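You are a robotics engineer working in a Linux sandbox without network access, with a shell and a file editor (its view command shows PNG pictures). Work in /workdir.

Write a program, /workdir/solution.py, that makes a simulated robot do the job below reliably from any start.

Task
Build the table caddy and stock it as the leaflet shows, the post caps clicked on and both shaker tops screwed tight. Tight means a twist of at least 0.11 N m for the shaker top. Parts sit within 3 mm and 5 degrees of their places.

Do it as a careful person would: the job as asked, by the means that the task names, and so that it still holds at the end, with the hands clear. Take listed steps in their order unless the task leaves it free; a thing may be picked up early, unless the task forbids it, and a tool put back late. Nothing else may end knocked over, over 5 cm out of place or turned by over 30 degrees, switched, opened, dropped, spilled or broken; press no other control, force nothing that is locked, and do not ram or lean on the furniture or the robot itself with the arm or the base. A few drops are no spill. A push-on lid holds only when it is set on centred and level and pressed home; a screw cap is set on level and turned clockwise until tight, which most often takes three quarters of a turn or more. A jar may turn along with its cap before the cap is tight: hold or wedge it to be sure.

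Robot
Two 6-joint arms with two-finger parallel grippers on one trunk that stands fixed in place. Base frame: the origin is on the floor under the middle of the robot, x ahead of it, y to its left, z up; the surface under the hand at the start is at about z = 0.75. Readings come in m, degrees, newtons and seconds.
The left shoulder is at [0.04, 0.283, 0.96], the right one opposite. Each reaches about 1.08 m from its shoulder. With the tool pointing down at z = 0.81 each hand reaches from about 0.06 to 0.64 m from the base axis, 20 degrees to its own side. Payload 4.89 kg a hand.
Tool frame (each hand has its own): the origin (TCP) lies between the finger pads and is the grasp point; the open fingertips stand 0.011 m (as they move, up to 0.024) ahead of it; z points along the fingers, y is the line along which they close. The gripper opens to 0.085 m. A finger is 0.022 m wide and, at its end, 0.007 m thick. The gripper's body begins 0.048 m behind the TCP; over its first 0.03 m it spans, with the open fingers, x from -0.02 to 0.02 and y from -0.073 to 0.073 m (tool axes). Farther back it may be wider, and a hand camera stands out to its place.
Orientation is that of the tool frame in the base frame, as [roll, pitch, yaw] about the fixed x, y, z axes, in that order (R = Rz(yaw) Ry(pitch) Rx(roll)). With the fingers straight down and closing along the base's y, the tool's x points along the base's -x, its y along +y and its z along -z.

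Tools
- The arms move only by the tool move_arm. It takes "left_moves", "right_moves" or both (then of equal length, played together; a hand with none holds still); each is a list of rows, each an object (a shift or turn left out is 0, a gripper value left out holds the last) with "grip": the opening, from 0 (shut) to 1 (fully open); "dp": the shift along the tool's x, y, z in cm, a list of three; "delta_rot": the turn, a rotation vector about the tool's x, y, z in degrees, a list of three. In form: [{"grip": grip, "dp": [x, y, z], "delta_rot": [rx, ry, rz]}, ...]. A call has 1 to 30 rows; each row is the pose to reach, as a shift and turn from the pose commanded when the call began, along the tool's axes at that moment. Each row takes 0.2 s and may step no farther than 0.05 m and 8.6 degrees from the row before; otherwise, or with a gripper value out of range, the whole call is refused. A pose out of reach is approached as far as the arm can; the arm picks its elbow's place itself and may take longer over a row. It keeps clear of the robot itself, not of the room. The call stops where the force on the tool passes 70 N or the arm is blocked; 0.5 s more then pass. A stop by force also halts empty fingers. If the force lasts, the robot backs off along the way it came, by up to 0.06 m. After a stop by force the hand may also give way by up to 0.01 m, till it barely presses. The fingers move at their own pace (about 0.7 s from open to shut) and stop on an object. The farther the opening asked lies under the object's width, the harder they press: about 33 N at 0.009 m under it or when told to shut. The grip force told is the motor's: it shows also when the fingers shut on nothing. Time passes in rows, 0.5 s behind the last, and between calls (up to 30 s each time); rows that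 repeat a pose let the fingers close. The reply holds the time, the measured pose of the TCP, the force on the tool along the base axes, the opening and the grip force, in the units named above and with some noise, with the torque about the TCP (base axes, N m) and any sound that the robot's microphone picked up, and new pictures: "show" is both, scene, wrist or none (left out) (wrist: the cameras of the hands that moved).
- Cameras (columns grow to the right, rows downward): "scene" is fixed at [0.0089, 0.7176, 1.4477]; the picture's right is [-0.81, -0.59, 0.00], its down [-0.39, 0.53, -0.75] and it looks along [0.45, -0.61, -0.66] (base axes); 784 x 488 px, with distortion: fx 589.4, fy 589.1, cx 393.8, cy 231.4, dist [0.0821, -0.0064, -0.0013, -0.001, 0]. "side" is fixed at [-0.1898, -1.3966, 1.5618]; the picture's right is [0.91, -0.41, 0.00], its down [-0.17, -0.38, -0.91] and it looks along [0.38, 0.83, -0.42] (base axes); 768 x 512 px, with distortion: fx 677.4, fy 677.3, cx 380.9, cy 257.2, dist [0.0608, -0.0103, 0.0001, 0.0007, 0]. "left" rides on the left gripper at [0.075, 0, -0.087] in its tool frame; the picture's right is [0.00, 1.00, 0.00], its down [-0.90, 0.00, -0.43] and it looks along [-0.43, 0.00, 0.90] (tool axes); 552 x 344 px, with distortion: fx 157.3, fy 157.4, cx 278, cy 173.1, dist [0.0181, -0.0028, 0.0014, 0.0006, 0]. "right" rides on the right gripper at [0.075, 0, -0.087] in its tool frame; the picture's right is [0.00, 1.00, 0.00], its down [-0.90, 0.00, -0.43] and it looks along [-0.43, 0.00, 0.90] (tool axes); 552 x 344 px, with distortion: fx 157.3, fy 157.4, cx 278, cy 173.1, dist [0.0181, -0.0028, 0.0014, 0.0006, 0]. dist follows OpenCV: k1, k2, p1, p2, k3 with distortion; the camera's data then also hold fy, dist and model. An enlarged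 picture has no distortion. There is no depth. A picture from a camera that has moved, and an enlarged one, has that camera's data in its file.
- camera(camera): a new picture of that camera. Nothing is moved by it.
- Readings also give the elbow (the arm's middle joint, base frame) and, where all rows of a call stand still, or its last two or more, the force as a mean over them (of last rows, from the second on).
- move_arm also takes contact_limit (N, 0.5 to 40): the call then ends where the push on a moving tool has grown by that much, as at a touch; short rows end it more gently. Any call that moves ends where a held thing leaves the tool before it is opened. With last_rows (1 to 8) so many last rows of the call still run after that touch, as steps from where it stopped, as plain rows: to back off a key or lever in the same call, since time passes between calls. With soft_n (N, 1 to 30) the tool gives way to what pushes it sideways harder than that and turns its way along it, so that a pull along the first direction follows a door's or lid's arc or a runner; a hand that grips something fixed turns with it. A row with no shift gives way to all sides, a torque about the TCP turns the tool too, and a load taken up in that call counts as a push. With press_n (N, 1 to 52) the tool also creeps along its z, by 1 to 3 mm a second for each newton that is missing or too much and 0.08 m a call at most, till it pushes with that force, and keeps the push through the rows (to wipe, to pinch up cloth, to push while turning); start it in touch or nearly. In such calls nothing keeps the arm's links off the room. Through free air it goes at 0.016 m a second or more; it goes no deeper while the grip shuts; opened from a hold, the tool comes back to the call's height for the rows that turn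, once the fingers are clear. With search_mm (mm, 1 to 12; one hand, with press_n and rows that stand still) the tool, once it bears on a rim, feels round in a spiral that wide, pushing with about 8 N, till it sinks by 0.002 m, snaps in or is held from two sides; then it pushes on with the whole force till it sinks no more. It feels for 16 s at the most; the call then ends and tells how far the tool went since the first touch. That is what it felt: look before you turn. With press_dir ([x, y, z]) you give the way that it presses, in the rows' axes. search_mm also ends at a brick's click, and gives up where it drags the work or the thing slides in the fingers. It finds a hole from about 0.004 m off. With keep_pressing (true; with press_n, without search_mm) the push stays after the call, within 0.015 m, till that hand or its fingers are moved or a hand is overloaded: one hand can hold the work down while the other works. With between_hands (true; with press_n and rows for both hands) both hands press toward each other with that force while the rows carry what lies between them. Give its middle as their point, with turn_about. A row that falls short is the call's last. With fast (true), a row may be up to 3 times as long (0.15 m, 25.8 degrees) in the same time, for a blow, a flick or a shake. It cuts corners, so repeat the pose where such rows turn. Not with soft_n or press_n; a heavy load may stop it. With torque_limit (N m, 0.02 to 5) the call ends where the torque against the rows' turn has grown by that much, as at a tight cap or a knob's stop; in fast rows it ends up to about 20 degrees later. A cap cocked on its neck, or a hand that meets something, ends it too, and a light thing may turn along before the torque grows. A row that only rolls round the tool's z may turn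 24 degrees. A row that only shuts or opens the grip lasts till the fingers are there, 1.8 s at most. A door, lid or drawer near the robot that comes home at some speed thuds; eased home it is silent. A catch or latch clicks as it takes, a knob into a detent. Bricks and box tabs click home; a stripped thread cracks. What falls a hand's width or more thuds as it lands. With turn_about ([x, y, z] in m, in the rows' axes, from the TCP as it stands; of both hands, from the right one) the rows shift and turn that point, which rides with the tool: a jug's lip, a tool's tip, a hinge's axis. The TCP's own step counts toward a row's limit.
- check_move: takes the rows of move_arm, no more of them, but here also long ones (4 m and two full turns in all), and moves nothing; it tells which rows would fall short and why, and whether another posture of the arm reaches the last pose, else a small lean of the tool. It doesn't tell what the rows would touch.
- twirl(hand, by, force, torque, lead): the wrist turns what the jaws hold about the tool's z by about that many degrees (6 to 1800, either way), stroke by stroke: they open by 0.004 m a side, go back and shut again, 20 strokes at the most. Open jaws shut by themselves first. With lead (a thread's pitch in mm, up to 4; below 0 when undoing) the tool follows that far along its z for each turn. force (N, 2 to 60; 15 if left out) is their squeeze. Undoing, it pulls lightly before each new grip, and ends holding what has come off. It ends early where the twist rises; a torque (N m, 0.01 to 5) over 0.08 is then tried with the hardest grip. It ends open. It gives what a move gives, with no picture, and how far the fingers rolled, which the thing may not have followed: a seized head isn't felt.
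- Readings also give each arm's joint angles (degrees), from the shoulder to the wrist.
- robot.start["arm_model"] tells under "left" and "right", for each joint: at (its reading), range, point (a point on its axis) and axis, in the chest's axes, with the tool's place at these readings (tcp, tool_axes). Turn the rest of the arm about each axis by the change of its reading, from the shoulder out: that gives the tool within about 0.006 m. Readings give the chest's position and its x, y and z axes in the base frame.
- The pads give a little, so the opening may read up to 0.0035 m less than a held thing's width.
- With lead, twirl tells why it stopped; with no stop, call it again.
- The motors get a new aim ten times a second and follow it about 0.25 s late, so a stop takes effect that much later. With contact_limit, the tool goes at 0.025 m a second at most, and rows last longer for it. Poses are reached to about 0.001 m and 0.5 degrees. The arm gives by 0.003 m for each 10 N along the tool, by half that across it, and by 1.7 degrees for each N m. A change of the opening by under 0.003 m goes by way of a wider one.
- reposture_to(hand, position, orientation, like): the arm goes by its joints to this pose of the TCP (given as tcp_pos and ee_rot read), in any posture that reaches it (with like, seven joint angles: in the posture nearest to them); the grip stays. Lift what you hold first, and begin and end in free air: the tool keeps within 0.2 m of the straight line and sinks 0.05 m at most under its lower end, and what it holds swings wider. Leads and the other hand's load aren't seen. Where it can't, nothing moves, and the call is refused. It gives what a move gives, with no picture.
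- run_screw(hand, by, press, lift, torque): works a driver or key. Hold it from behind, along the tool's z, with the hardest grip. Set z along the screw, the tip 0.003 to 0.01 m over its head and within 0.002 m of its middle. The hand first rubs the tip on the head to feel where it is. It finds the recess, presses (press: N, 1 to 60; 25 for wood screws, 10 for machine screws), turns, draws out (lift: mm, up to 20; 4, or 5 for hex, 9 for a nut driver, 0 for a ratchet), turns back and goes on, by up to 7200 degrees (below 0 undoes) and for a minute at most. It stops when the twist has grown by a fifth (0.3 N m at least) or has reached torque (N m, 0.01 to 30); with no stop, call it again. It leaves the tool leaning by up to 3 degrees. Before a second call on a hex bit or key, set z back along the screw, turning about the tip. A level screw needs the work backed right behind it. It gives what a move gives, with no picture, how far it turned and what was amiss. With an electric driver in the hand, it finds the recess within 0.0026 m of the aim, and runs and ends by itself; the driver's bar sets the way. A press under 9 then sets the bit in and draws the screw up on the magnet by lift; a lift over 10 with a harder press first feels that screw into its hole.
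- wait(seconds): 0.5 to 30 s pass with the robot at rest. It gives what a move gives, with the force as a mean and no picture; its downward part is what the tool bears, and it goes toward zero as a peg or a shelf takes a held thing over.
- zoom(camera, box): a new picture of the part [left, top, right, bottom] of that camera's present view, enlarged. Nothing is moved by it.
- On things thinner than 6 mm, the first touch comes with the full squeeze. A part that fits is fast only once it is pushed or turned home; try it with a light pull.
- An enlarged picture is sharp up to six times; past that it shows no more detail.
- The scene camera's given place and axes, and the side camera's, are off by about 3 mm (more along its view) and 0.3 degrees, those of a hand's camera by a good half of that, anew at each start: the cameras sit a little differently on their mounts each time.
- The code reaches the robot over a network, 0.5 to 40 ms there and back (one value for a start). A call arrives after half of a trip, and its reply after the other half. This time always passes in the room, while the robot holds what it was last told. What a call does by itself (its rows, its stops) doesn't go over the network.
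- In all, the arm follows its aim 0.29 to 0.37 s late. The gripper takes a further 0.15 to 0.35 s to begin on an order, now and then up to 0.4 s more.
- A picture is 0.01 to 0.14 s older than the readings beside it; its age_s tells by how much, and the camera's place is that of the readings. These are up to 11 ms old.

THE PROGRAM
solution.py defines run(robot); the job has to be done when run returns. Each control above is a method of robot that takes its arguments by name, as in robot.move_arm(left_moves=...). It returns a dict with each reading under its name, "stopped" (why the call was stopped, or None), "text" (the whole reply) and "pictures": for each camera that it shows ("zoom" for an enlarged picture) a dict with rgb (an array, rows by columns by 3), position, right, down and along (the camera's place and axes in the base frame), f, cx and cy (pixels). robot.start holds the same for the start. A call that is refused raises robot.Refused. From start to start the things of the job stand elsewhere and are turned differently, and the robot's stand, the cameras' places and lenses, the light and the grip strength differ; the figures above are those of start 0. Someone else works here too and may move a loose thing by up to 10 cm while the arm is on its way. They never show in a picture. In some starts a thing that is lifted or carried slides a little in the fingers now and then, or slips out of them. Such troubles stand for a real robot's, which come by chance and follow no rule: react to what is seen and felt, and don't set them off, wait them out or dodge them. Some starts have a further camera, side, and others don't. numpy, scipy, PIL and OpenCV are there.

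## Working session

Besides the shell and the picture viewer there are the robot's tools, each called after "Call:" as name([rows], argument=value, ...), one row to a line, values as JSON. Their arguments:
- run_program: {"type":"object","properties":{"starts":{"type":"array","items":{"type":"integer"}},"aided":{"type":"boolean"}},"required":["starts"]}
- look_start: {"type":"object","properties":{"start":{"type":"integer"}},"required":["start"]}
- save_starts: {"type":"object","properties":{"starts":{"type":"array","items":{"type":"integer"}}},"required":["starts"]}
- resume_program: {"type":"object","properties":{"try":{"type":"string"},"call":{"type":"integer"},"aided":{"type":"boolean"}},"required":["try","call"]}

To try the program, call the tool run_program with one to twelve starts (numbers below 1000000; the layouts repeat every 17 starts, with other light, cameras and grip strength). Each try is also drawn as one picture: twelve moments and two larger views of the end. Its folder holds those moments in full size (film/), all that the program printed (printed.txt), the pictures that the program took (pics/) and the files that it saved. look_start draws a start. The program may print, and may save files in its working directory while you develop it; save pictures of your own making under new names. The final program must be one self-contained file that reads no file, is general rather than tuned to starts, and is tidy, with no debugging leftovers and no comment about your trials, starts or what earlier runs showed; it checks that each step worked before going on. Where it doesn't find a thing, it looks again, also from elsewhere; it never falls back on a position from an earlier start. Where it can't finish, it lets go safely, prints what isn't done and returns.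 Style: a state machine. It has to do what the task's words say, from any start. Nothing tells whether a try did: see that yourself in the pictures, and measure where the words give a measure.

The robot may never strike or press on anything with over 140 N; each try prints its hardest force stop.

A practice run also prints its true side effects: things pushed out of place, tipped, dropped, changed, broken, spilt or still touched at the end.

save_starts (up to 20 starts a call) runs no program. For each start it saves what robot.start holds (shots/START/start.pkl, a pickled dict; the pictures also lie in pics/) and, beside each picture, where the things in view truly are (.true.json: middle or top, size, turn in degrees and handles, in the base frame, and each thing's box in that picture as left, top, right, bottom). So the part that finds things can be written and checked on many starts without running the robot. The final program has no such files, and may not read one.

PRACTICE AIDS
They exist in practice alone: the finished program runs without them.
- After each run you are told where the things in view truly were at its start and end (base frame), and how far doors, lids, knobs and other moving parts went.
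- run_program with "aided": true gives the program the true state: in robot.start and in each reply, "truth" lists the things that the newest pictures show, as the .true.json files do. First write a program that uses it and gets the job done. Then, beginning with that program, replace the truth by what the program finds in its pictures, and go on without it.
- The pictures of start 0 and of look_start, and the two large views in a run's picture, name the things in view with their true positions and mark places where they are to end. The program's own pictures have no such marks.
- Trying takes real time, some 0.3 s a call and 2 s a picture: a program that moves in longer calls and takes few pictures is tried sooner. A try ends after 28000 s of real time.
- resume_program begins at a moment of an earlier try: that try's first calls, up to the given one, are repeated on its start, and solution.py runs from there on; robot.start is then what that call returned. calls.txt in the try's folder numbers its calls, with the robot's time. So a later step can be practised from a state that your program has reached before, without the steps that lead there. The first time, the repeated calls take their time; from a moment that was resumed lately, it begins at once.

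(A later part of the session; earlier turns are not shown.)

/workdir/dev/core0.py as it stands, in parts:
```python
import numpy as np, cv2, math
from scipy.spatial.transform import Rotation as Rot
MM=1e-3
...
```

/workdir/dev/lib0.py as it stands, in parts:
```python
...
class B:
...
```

```bash
mkdir -p /workdir/dev/src; cd /workdir/dev/src; cat > 10_geom.py <<'EOF'
"""Build the table caddy and stock it as its leaflet shows.

The program is a state machine (class Job).  It finds every part by fitting a
model of it to pictures from the hand cameras, plans grasps and paths against a
model of the table, and checks each step by sight and touch before it goes on.
Lengths are in metres, except in the drawings of the shapes, which are in mm.
"""
import itertools
import math

import cv2
import numpy as np
from scipy import ndimage
from scipy.spatial.transform import Rotation

MM = 1e-3
X, Y, Z = np.eye(3)
TABLE = 0.75


class Trouble(Exception):
    """A step did not go as planned; the state machine decides what follows."""


# ------------------------------------------------------------------ geometry

def unit(v):
    v = np.asarray(v, float)
    return v / (np.linalg.norm(v, axis=-1, keepdims=True) + 1e-12)


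def norm(v):
    return np.linalg.norm(v, axis=-1)


def pose(R=np.eye(3), p=(0, 0, 0)):
    """The 4 x 4 pose (or stack of poses) with axes R and origin p."""
    R, p = np.asarray(R, float), np.asarray(p, float)
    T = np.zeros(np.broadcast_shapes(R.shape[:-2], p.shape[:-1]) + (4, 4))
    T[..., :3, :3], T[..., :3, 3], T[..., 3, 3] = R, p, 1
    return T


def shift(x=0.0, y=0.0, z=0.0):
    return pose(p=(x, y, z))


def rotation(rotvec):
    return Rotation.from_rotvec(rotvec).as_matrix()


def spin(axis, degrees):
    """A turn (or stack of turns) about an axis through the origin."""
    return pose(rotation(np.radians(degrees)[..., None] * np.asarray(axis, float)))


def inv(T):
    R = np.swapaxes(T[..., :3, :3], -1, -2)
    return pose(R, -(R @ T[..., :3, 3:])[..., 0])


def apply(T, points):
    """Points (N x 3) carried by a pose, or by each of a stack of poses."""
    return np.asarray(points) @ np.swapaxes(T[..., :3, :3], -1, -2) + T[..., None, :3, 3]


def at(T, point):
    return T[..., :3, :3] @ np.asarray(point, float) + T[..., :3, 3]


def moved(T, by):
    """The pose shifted along the axes that it is given in."""
    return pose(T[..., :3, :3], T[..., :3, 3] + by)


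def turned(T, rotvec, about):
    """The pose turned (radians) about a point."""
    R = rotation(rotvec)
    return pose(R @ T[..., :3, :3], (R @ (T[..., :3, 3] - about)[..., None])[..., 0] + about)


def turn_between(A, B):
    """The rotation vector (radians) that takes the axes of A to those of B."""
    return Rotation.from_matrix(B[..., :3, :3] @ np.swapaxes(A[..., :3, :3], -1, -2)).as_rotvec()


def angle_between(A, B):
    return np.degrees(norm(turn_between(A, B)))


def blend(A, B, share):
    share = np.asarray(share, float)[..., None]
    return pose(rotation(share * turn_between(A, B)) @ A[:3, :3], A[:3, 3] + share * (B[:3, 3] - A[:3, 3]))


def swing(a, b):
    """The shortest rotation vector that takes direction a to direction b."""
    axis = np.cross(a, b)
    return unit(axis) * np.arctan2(norm(axis), np.sum(a * b, -1))[..., None]


def tilt(T):
    return np.degrees(np.arccos(np.clip(T[..., 2, 2], -1, 1)))


def heading(T):
    return math.degrees(math.atan2(T[1, 0], T[0, 0]))


def frame(y, z, origin):
    y, z = unit(y), unit(z)
    return pose(np.stack([np.cross(y, z), y, z], -1), origin)


DOWN = pose(np.diag([-1.0, 1.0, -1.0]))

EOF
cat > 20_shape.py <<'EOF'

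# -------------------------------------------------------------------- shapes

class Shape:
    """A rigid body: solids for hiding and collision, edge samples for fitting.

    An edge sample is a point on the core line of a rounded edge, with the
    edge's direction, the normals of its two faces and its radius."""

    def __init__(self, spacing=4.0):
        self.spacing, self.solids, self._samples = spacing, [], []

    def edge(self, start, end, a, b, radius=0.3):
        start, end, a, b = (np.array(v, float) for v in (start, end, a, b))
        count = max(2, int(norm(end - start) / self.spacing))
        for share in np.arange(1, count + 1) / (count + 1):
            core = start + share * (end - start) - radius * (a + b) / (1 + a @ b)
            self._samples.append([*core * MM, *unit(end - start), *a, *b, radius * MM])

    def rim(self, centre, r, a, b, radius=0.3, arc=(0, 360)):
        """A circular edge; a and b are the normals of its faces as (outward, upward)."""
        count = max(2, int(math.radians(arc[1] - arc[0]) * r / self.spacing))
        for R in spin(Z, arc[0] + (np.arange(count) + 0.5) / count * (arc[1] - arc[0]))[:, :3, :3]:
            na, nb = R @ unit([a[0], 0, a[1]]), R @ unit([b[0], 0, b[1]])
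            core = np.array(centre) + r * R[:, 0] - radius * (na + nb) / (1 + na @ nb)
            self._samples.append([*core * MM, *R[:, 1], *na, *nb, radius * MM])

    def solid(self, low, high, corner=0.0):
        """A box whose upright edges are rounded by corner."""
        low, high = np.minimum(low, high) * MM, np.maximum(low, high) * MM
        self.solids.append(((low + high) / 2, (high - low) / 2, corner * MM))

    def block(self, low, high, corner=0.3, radius=0.3, ends=(-1, 1)):
        """A solid with its edges: the upright ones, and the rims at the given ends."""
        self.solid(low, high, corner if corner > 1 else 0)
        low, high = np.minimum(low, high).astype(float), np.maximum(low, high).astype(float)
        middle, half = (low + high) / 2, (high - low) / 2
        for k, (a, b) in enumerate([(X, Y), (Y, -X), (-X, -Y), (-Y, X)]):
            upright = middle + (a + b) * half
            self.edge(upright - half * Z, upright + half * Z, a, b, corner)
            for end in ends:
                side, reach = middle + (a + end * Z) * half, b * (half - corner)
                if norm(reach) > 0.5:
                    self.edge(side - reach, side + reach, a, end * Z, radius)
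                if corner > 1:
                    self.rim(upright - corner * (a + b) + end * half * Z, corner, (1, 0), (0, end),
                             radius, (90 * k, 90 * k + 90))

    def cylinder(self, r, bottom, top, radius=0.3, ends=(-1, 1), x=0.0, y=0.0):
        self.block((x - r, y - r, bottom), (x + r, y + r, top), r, radius, ends)

    def plate(self, outline, thickness, radius=0.4):
        """The edges of a board with this anticlockwise outline in x and z."""
        points = np.array([(x, 0, z) for x, z in outline], float)
        normals = np.cross(Y, unit(np.roll(points, -1, 0) - points))
        for k, start in enumerate(points):
            for side in (-Y, Y):
                self.edge(start + side * thickness / 2, points[(k + 1) % len(points)] + side * thickness / 2,
                          normals[k], side, radius)
            if np.cross(normals[k - 1], normals[k])[1] < -0.9:
                self.edge(start - Y * thickness / 2, start + Y * thickness / 2, normals[k - 1], normals[k], radius)

    def add(self, other, offset):
        offset = np.array(offset) * MM
        self._samples += [[*(sample[:3] + offset), *sample[3:]] for sample in other._samples]
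        self.solids += [(centre + offset, half, corner) for centre, half, corner in other.solids]

    def finish(self):
        samples = np.array(self._samples)
        self.core, self.along, self.a, self.b = (samples[:, k:k + 3] for k in (0, 3, 6, 9))
        self.radius, self.outward = samples[:, 12], unit(self.a + self.b)
        self.skin = self.core + self.radius[:, None] * self.outward
        self.low = np.min([centre - half for centre, half, _ in self.solids], 0)
        self.high = np.max([centre + half for centre, half, _ in self.solids], 0)
        self.middle, self.reach = (self.low + self.high) / 2, norm(self.high - self.low) / 2
        self.hull = self.skin[ConvexHull(self.skin).vertices]
        return self

    def distance(self, points):
        """The signed distance of points (in the shape's frame) from its solids."""
        best = np.full(points.shape[:-1], np.inf, np.float32)
        for centre, half, corner in self.solids:
            x, y, z = (np.abs(points[..., k] - np.float32(centre[k])) - np.float32(half[k] - corner * (k < 2))
                       for k in range(3))
            side = np.hypot(np.maximum(x, 0), np.maximum(y, 0)) + np.minimum(np.maximum(x, y), 0) - np.float32(corner)
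            best = np.minimum(best, np.hypot(np.maximum(side, 0), np.maximum(z, 0)) + np.minimum(np.maximum(side, z), 0))
        return best

    def hides(self, eye, points):
        """Which of the points the solids hide from the eye."""
        hidden = np.zeros(len(points), bool)
        ray = eye - points
        ray = np.where(np.abs(ray) < 1e-9, 1e-9, ray)
        for centre, half, corner in self.solids:
            start, half = points - centre, half - 0.2 * MM
            first, second = (-half - start) / ray, (half - start) / ray
            enter, leave = np.minimum(first, second).max(1), np.maximum(first, second).min(1)
            if corner:
                r = math.hypot(half[0] - corner, half[1] - corner) + corner - 0.3 * MM
                a, b = np.sum(ray[:, :2] ** 2, 1), np.sum(start[:, :2] * ray[:, :2], 1)
                root = np.sqrt(np.maximum(b * b - a * (np.sum(start[:, :2] ** 2, 1) - r * r), 0))
                enter, leave = np.maximum(enter, (-b - root) / a), np.minimum(leave, (-b + root) / a)
            hidden |= np.maximum(enter, 0) < np.minimum(leave, 1)
        return hidden

    def contour(self, eye):
        """Edge points as the eye sees them, their normals, which show, and which are outline."""
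        sight = eye - self.core
        front_a, front_b = (np.sum(n * sight, 1) > self.radius for n in (self.a, self.b))
        grazing = unit(np.cross(self.along, sight))
        grazing *= np.sign(np.sum(grazing * self.outward, 1))[:, None]
        outline = front_a != front_b
        normals = np.where(outline[:, None], grazing, self.outward)
        points = self.core + self.radius[:, None] * normals
        return points, normals, outline | (front_a & front_b & (self.radius < 2.5 * MM)), outline

EOF
sed -i 's/^from scipy.spatial.transform import Rotation/from scipy.spatial import ConvexHull\nfrom scipy.spatial.transform import Rotation/' 10_geom.py
cat > 50_arm.py <<'EOF'

# ---------------------------------------------------------------------- arms

OPEN = 0.085
CAMERA = frame(unit([-0.9026, 0, -0.4305]), unit([-0.4305, 0, 0.9026]), (0.075, 0, -0.087))


def fingertip(width):
    """How far the fingertips stand ahead of the TCP at this opening."""
    return np.sqrt(0.0575 ** 2 - (0.037 - (0.0854 - width) / 2) ** 2) - 0.033


class Arm:
    """One arm: its kinematics, and moves along paths given in the base frame."""

    LIMITS = np.array([(-120, 120), (-80, 100), (18, 152), (-50, 255), (28, 152), (-170, 170)])

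    def __init__(self, link, name):
        self.link, self.name, self.side = link, name, 1 if name == "left" else -1
        model = link.readings["arm_model"][name]
        points, axis = np.array(model["point"]) + link.readings["chest position"], np.array(model["axis"][1])
        self.shoulder = points[0]
        self.upper, self.fore = (norm(np.cross(points[b] - points[a], axis)) for a, b in ((1, 3), (3, 4)))
        self.offset = (points[5] - points[0]) @ axis
        self.knuckle = norm((points[6] - points[5])[:2])
        self.hand = points[5, 2] - link.readings[name + "_tcp_pos"][2]
        self.aim, self.aim_known = self.tcp, False
        self.mount = np.zeros(6)
        self.load = None

    def reading(self, what):
        return np.array(self.link.readings[f"{self.name}_{what}"], float)

    @property
    def tcp(self):
        return pose(Rotation.from_euler("xyz", self.reading("ee_rot"), degrees=True).as_matrix(), self.reading("tcp_pos"))

    @property
    def width(self):
        return float(self.reading("gripper_width"))

    def posture(self, T):
        """Joint angles (degrees) for tool poses, and points along the arm from elbow to wrist."""
        z = T[..., :3, 2]
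        wrist = T[..., :3, 3] - self.hand * z
        out = wrist - self.shoulder
        swivel = np.arctan2(out[..., 1], out[..., 0]) - np.arcsin(np.clip(self.offset / norm(out[..., :2]), -1, 1))
        ahead = np.stack([np.cos(swivel), np.sin(swivel), 0 * swivel], -1)
        across = np.cross(Z, ahead)
        link = unit(np.cross(z, across))
        r, h = np.sum((out - self.knuckle * link) * ahead, -1), (out - self.knuckle * link)[..., 2]
        bend = np.arccos(np.clip((r * r + h * h - self.upper ** 2 - self.fore ** 2) / (2 * self.upper * self.fore), -1, 1))
        lean = np.arctan2(r, h) - np.arctan2(self.fore * np.sin(bend), self.upper + self.fore * np.cos(bend))
        pitch = lean + bend + np.arctan2(link[..., 2], np.sum(link * ahead, -1))
        splay = math.pi / 2 + self.side * np.arcsin(np.clip(np.sum(z * across, -1), -1, 1))
        back = -T[..., :3, 0]
        roll = self.side * np.arctan2(-np.sum(np.cross(link, back) * z, -1), np.sum(link * back, -1))
        elbow = self.shoulder + self.upper * (np.sin(lean)[..., None] * ahead + np.cos(lean)[..., None] * Z)
        inner = wrist - self.knuckle * link
        chain = np.stack([elbow, inner - self.offset * across, inner, wrist], -2)
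        return np.degrees(np.stack([-self.side * swivel, lean, bend, pitch, splay, roll], -1)), chain

    def slack(self, T):
        """Degrees to the nearest joint limit; below 0 where a pose is out of reach or near the trunk."""
        joints, chain = self.posture(T)
        slack = np.minimum(joints - self.LIMITS[:, 0], self.LIMITS[:, 1] - joints).min(-1)
        low = chain[..., 1:, :]
        return np.where(np.all(low[..., 0] > np.where(low[..., 2] < 1.08, 0.21, 0.13), -1), slack, -1)

    def arc(self, A, B):
        """Poses along the straight line from A to B, turning the way that the wrist allows."""
        ends = self.posture(np.stack([A, B]))[0][:, 5]
        tip = swing(A[:3, 2], B[:3, 2])
        count = 1 + int(max(norm(B[:3, 3] - A[:3, 3]) / 0.015, abs(ends[1] - ends[0]) / 4, norm(tip) / 0.05))
        share = np.arange(1, count + 1)[:, None] / count
        path = pose(rotation(share * tip) @ A[:3, :3], A[:3, 3] + share * (B[:3, 3] - A[:3, 3]))
        roll = ends[0] + share[:, 0] * (ends[1] - ends[0])
        return path @ spin(Z, self.side * (self.posture(path)[0][:, 5] - roll))

    def _rows(self, path, step):
        """The poses of a path, respaced to rows of at most step metres and 8 degrees."""
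        path = np.concatenate([[self.aim], path])
        cost = np.maximum(norm(np.diff(path[:, :3, 3], axis=0)) / step, angle_between(path[:-1], path[1:]) / 8)
        marks = np.concatenate([[0], np.cumsum(cost + 1e-9)])
        places = np.interp(np.linspace(0, marks[-1], 1 + math.ceil(marks[-1]))[1:], marks, np.arange(len(path)))
        starts = np.minimum(places.astype(int), len(path) - 2)
        return [blend(path[k], path[k + 1], place - k) for k, place in zip(starts, places)]

    def row(self, T):
        local = inv(self.aim) @ T
        return {"dp": list(local[:3, 3] * 100), "delta_rot": list(np.degrees(turn_between(np.eye(4), local)))}

    def play(self, poses, width=None, **options):
        """One row for each pose.  Tells whether the move ran to its end."""
        for first in range(0, len(poses), 30):
            part, before = poses[first:first + 30], self.aim
            rows = [self.row(T) for T in part]
            if width is not None:
                rows[0]["grip"] = float(np.clip(width / OPEN, 0, 1))
            reply = self.link.call("move_arm", **{self.name + "_moves": rows}, **options)
            self.aim = part[-1]
            if reply["stopped"] or "press_n" in options:
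                self._recover_aim(before, "press_n" in options or "contact_limit" in options)
            if reply["stopped"]:
                return False
        return True

    def _recover_aim(self, before, straight):
        """After a stop the aim is only known to lie on the line of the move, or near the tool."""
        way = self.aim[:3, 2] if norm(self.aim[:3, 3] - before[:3, 3]) < 1e-4 else unit(self.aim[:3, 3] - before[:3, 3])
        on_line = moved(self.aim, way * (way @ (self.tcp - self.aim)[:3, 3]))
        near = norm((on_line - self.tcp)[:3, 3]) < 2.5 * MM and angle_between(on_line, self.tcp) < 1.5
        self.aim, self.aim_known = on_line if straight and near else self.tcp, False

    def follow(self, *legs, width=None, step=0.045, rest=1, **options):
        """Move along the legs (poses, or stacks of poses), passing through the end of each."""
        poses, start = [], self.aim
        for leg in legs:
            poses += self._rows(np.reshape(leg, (-1, 4, 4)), step)
            self.aim = poses[-1]
        self.aim = start
        return self.play(poses + poses[-1:] * rest, width, **options)

    def grip(self, width):
        self.play([self.aim], width)
        return self.width

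    def sync(self):
        """In free air: make the aim exactly known again, by naming a pose outright."""
        if not self.aim_known:
            T = self.tcp
            try:
                reply = self.link.call(
                    "reposture_to", hand=self.name, position=list(T[:3, 3]), like=list(self.reading("joint angles")),
                    orientation=list(Rotation.from_matrix(T[:3, :3]).as_euler("xyz", degrees=True)))
                self.aim, self.aim_known = T, not reply["stopped"]
            except self.link.robot.Refused:
                self.aim = T

    def can_follow(self, poses):
        reply = self.link.call("check_move", **{self.name + "_moves": [self.row(T) for T in poses]})
        return not any("fall short" in key for key in reply)


class Link:
    """The calls to the robot, with the newest readings and what was heard."""

    def __init__(self, robot):
        self.robot, self.readings, self.text = robot, dict(robot.start), ""

    def call(self, name, **arguments):
        reply = getattr(self.robot, name)(**arguments)
        self.readings.update(reply)
        self.text = reply["text"]
        return reply

EOF
cat > ../build.py <<'EOF'
import glob,sys
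src=''.join(open(f).read() for f in sorted(glob.glob('/workdir/dev/src/*.py')))
src=src.rstrip('\n')+'\n'
open('/workdir/dev/sol.py','w').write(src)
if len(sys.argv)>1:
    tail='' if sys.argv[1]=='final' else '\n\n'+''.join(open(f'/workdir/dev/{a}.py').read()+'\n' for a in sys.argv[1:])
    open('/workdir/solution.py','w').write(src+tail)
print(src.count('\n'),'lines')
EOF
cd /workdir; python3 dev/build.py; python3 -c "
import sys;sys.path.insert(0,'dev')
from sol import *
import pickle
class R: start=pickle.load(open('shots/3/start.pkl','rb'))
l=Link(R)
for n in('left','right'):
    a=Arm(l,n); print(a.upper,a.fore,a.offset,a.knuckle,a.hand,a.posture(a.tcp)[0].round(1),a.reading('joint angles'),a.slack(a.tcp))
a=Arm(l,'left')
for p,e in (([0.4521, 0.0971, 0.9703],[180.0, 25.3, -134.8]),([0.4542, 0.1558, 0.9707],[180.0, 24.9, 130.3])):
    T=pose(Rotation.from_euler('xyz',e,degrees=True).as_matrix(),p); print(a.posture(T)[0].round(1))
P=a.arc(a.tcp,T); print(len(P),abs(P[-1]-T).max(), len(a._rows(P,0.045)))
print(CAMERA.round(3),fingertip(np.array([.085,.041,.005])))
"
```

```text
388 lines
0.4249891939669662 0.3919956243706025 -0.13400505 0.0999705956769289 0.24219999999999997 [  5.   -2.4 109.7 107.3  90.    5. ] [  5.   -2.4   0.  109.7 107.3  90.    4.9] 42.31515847383827
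0.42498419561754464 0.3919807666853823 0.1339744 0.10001279918090482 0.24229999999999996 [ -1.   16.9  83.2 100.1  90.   -1. ] [ -0.9  16.9   0.   83.2 100.1  90.   -0.9] 61.999999999999986
[ 35.9   7.3 113.3 124.8 115.   80.2]
[  8.8  -8.6 133.3 144.   74.  -38.1]
11 9.362510766663945e-13 7
[[ 0.    -0.903 -0.43   0.075]
 [ 1.     0.     0.     0.   ]
 [ 0.    -0.43   0.903 -0.087]
 [ 0.     0.     0.     1.   ]] [0.01118156 0.02256267 0.02441089]
```

```bash
cd /workdir; ls; ls dev dev/src; cat dev/build.py; cat dev/src/10_geom.py; cat dev/src/20_shape.py
```

```text
dev
pics
runs
shots
solution.py
start0
tmp
dev:
__pycache__
build.py
core0.py
lib0.py
m_base.py
m_items.py
m_plan.py
mont.py
rect.py
sol.py
src

dev/src:
10_geom.py
20_shape.py
50_arm.py
import glob,sys
src=''.join(open(f).read() for f in sorted(glob.glob('/workdir/dev/src/*.py')))
src=src.rstrip('\n')+'\n'
open('/workdir/dev/sol.py','w').write(src)
if len(sys.argv)>1:
    tail='' if sys.argv[1]=='final' else '\n\n'+''.join(open(f'/workdir/dev/{a}.py').read()+'\n' for a in sys.argv[1:])
    open('/workdir/solution.py','w').write(src+tail)
print(src.count('\n'),'lines')
"""Build the table caddy and stock it as its leaflet shows.

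The program is a state machine (class Job).  It finds every part by fitting a
model of it to pictures from the hand cameras, plans grasps and paths against a
model of the table, and checks each step by sight and touch before it goes on.
Lengths are in metres, except in the drawings of the shapes, which are in mm.
"""
import itertools
import math

import cv2
import numpy as np
from scipy import ndimage
from scipy.spatial import ConvexHull
from scipy.spatial.transform import Rotation

MM = 1e-3
X, Y, Z = np.eye(3)
TABLE = 0.75


class Trouble(Exception):
    """A step did not go as planned; the state machine decides what follows."""


# ------------------------------------------------------------------ geometry

def unit(v):
    v = np.asarray(v, float)
    return v / (np.linalg.norm(v, axis=-1, keepdims=True) + 1e-12)


def norm(v):
    return np.linalg.norm(v, axis=-1)


def pose(R=np.eye(3), p=(0, 0, 0)):
    """The 4 x 4 pose (or stack of poses) with axes R and origin p."""
    R, p = np.asarray(R, float), np.asarray(p, float)
    T = np.zeros(np.broadcast_shapes(R.shape[:-2], p.shape[:-1]) + (4, 4))
    T[..., :3, :3], T[..., :3, 3], T[..., 3, 3] = R, p, 1
    return T


def shift(x=0.0, y=0.0, z=0.0):
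    return pose(p=(x, y, z))


def rotation(rotvec):
    return Rotation.from_rotvec(rotvec).as_matrix()


def spin(axis, degrees):
    """A turn (or stack of turns) about an axis through the origin."""
    return pose(rotation(np.radians(degrees)[..., None] * np.asarray(axis, float)))


def inv(T):
    R = np.swapaxes(T[..., :3, :3], -1, -2)
    return pose(R, -(R @ T[..., :3, 3:])[..., 0])


def apply(T, points):
    """Points (N x 3) carried by a pose, or by each of a stack of poses."""
    return np.asarray(points) @ np.swapaxes(T[..., :3, :3], -1, -2) + T[..., None, :3, 3]


def at(T, point):
    return T[..., :3, :3] @ np.asarray(point, float) + T[..., :3, 3]


def moved(T, by):
    """The pose shifted along the axes that it is given in."""
    return pose(T[..., :3, :3], T[..., :3, 3] + by)


def turned(T, rotvec, about):
    """The pose turned (radians) about a point."""
    R = rotation(rotvec)
    return pose(R @ T[..., :3, :3], (R @ (T[..., :3, 3] - about)[..., None])[..., 0] + about)


def turn_between(A, B):
    """The rotation vector (radians) that takes the axes of A to those of B."""
    return Rotation.from_matrix(B[..., :3, :3] @ np.swapaxes(A[..., :3, :3], -1, -2)).as_rotvec()


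def angle_between(A, B):
    return np.degrees(norm(turn_between(A, B)))


def blend(A, B, share):
    share = np.asarray(share, float)[..., None]
    return pose(rotation(share * turn_between(A, B)) @ A[:3, :3], A[:3, 3] + share * (B[:3, 3] - A[:3, 3]))


def swing(a, b):
    """The shortest rotation vector that takes direction a to direction b."""
    axis = np.cross(a, b)
    return unit(axis) * np.arctan2(norm(axis), np.sum(a * b, -1))[..., None]


def tilt(T):
    return np.degrees(np.arccos(np.clip(T[..., 2, 2], -1, 1)))


def heading(T):
    return math.degrees(math.atan2(T[1, 0], T[0, 0]))


def frame(y, z, origin):
    y, z = unit(y), unit(z)
    return pose(np.stack([np.cross(y, z), y, z], -1), origin)


DOWN = pose(np.diag([-1.0, 1.0, -1.0]))


# -------------------------------------------------------------------- shapes

class Shape:
    """A rigid body: solids for hiding and collision, edge samples for fitting.

    An edge sample is a point on the core line of a rounded edge, with the
    edge's direction, the normals of its two faces and its radius."""

    def __init__(self, spacing=4.0):
        self.spacing, self.solids, self._samples = spacing, [], []

    def edge(self, start, end, a, b, radius=0.3):
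        start, end, a, b = (np.array(v, float) for v in (start, end, a, b))
        count = max(2, int(norm(end - start) / self.spacing))
        for share in np.arange(1, count + 1) / (count + 1):
            core = start + share * (end - start) - radius * (a + b) / (1 + a @ b)
            self._samples.append([*core * MM, *unit(end - start), *a, *b, radius * MM])

    def rim(self, centre, r, a, b, radius=0.3, arc=(0, 360)):
        """A circular edge; a and b are the normals of its faces as (outward, upward)."""
        count = max(2, int(math.radians(arc[1] - arc[0]) * r / self.spacing))
        for R in spin(Z, arc[0] + (np.arange(count) + 0.5) / count * (arc[1] - arc[0]))[:, :3, :3]:
            na, nb = R @ unit([a[0], 0, a[1]]), R @ unit([b[0], 0, b[1]])
            core = np.array(centre) + r * R[:, 0] - radius * (na + nb) / (1 + na @ nb)
            self._samples.append([*core * MM, *R[:, 1], *na, *nb, radius * MM])

    def solid(self, low, high, corner=0.0):
        """A box whose upright edges are rounded by corner."""
        low, high = np.minimum(low, high) * MM, np.maximum(low, high) * MM
        self.solids.append(((low + high) / 2, (high - low) / 2, corner * MM))

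    def block(self, low, high, corner=0.3, radius=0.3, ends=(-1, 1)):
        """A solid with its edges: the upright ones, and the rims at the given ends."""
        self.solid(low, high, corner if corner > 1 else 0)
        low, high = np.minimum(low, high).astype(float), np.maximum(low, high).astype(float)
        middle, half = (low + high) / 2, (high - low) / 2
        for k, (a, b) in enumerate([(X, Y), (Y, -X), (-X, -Y), (-Y, X)]):
            upright = middle + (a + b) * half
            self.edge(upright - half * Z, upright + half * Z, a, b, corner)
            for end in ends:
                side, reach = middle + (a + end * Z) * half, b * (half - corner)
                if norm(reach) > 0.5:
                    self.edge(side - reach, side + reach, a, end * Z, radius)
                if corner > 1:
                    self.rim(upright - corner * (a + b) + end * half * Z, corner, (1, 0), (0, end),
                             radius, (90 * k, 90 * k + 90))

    def cylinder(self, r, bottom, top, radius=0.3, ends=(-1, 1), x=0.0, y=0.0):
        self.block((x - r, y - r, bottom), (x + r, y + r, top), r, radius, ends)

    def plate(self, outline, thickness, radius=0.4):
        """The edges of a board with this anticlockwise outline in x and z."""
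        points = np.array([(x, 0, z) for x, z in outline], float)
        normals = np.cross(Y, unit(np.roll(points, -1, 0) - points))
        for k, start in enumerate(points):
            for side in (-Y, Y):
                self.edge(start + side * thickness / 2, points[(k + 1) % len(points)] + side * thickness / 2,
                          normals[k], side, radius)
            if np.cross(normals[k - 1], normals[k])[1] < -0.9:
                self.edge(start - Y * thickness / 2, start + Y * thickness / 2, normals[k - 1], normals[k], radius)

    def add(self, other, offset):
        offset = np.array(offset) * MM
        self._samples += [[*(sample[:3] + offset), *sample[3:]] for sample in other._samples]
        self.solids += [(centre + offset, half, corner) for centre, half, corner in other.solids]

    def finish(self):
        samples = np.array(self._samples)
        self.core, self.along, self.a, self.b = (samples[:, k:k + 3] for k in (0, 3, 6, 9))
        self.radius, self.outward = samples[:, 12], unit(self.a + self.b)
        self.skin = self.core + self.radius[:, None] * self.outward
        self.low = np.min([centre - half for centre, half, _ in self.solids], 0)
        self.high = np.max([centre + half for centre, half, _ in self.solids], 0)
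        self.middle, self.reach = (self.low + self.high) / 2, norm(self.high - self.low) / 2
        self.hull = self.skin[ConvexHull(self.skin).vertices]
        return self

    def distance(self, points):
        """The signed distance of points (in the shape's frame) from its solids."""
        best = np.full(points.shape[:-1], np.inf, np.float32)
        for centre, half, corner in self.solids:
            x, y, z = (np.abs(points[..., k] - np.float32(centre[k])) - np.float32(half[k] - corner * (k < 2))
                       for k in range(3))
            side = np.hypot(np.maximum(x, 0), np.maximum(y, 0)) + np.minimum(np.maximum(x, y), 0) - np.float32(corner)
            best = np.minimum(best, np.hypot(np.maximum(side, 0), np.maximum(z, 0)) + np.minimum(np.maximum(side, z), 0))
        return best

    def hides(self, eye, points):
        """Which of the points the solids hide from the eye."""
        hidden = np.zeros(len(points), bool)
        ray = eye - points
        ray = np.where(np.abs(ray) < 1e-9, 1e-9, ray)
        for centre, half, corner in self.solids:
            start, half = points - centre, half - 0.2 * MM
            first, second = (-half - start) / ray, (half - start) / ray
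            enter, leave = np.minimum(first, second).max(1), np.maximum(first, second).min(1)
            if corner:
                r = math.hypot(half[0] - corner, half[1] - corner) + corner - 0.3 * MM
                a, b = np.sum(ray[:, :2] ** 2, 1), np.sum(start[:, :2] * ray[:, :2], 1)
                root = np.sqrt(np.maximum(b * b - a * (np.sum(start[:, :2] ** 2, 1) - r * r), 0))
                enter, leave = np.maximum(enter, (-b - root) / a), np.minimum(leave, (-b + root) / a)
            hidden |= np.maximum(enter, 0) < np.minimum(leave, 1)
        return hidden

    def contour(self, eye):
        """Edge points as the eye sees them, their normals, which show, and which are outline."""
        sight = eye - self.core
        front_a, front_b = (np.sum(n * sight, 1) > self.radius for n in (self.a, self.b))
        grazing = unit(np.cross(self.along, sight))
        grazing *= np.sign(np.sum(grazing * self.outward, 1))[:, None]
        outline = front_a != front_b
        normals = np.where(outline[:, None], grazing, self.outward)
        points = self.core + self.radius[:, None] * normals
        return points, normals, outline | (front_a & front_b & (self.radius < 2.5 * MM)), outline
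```

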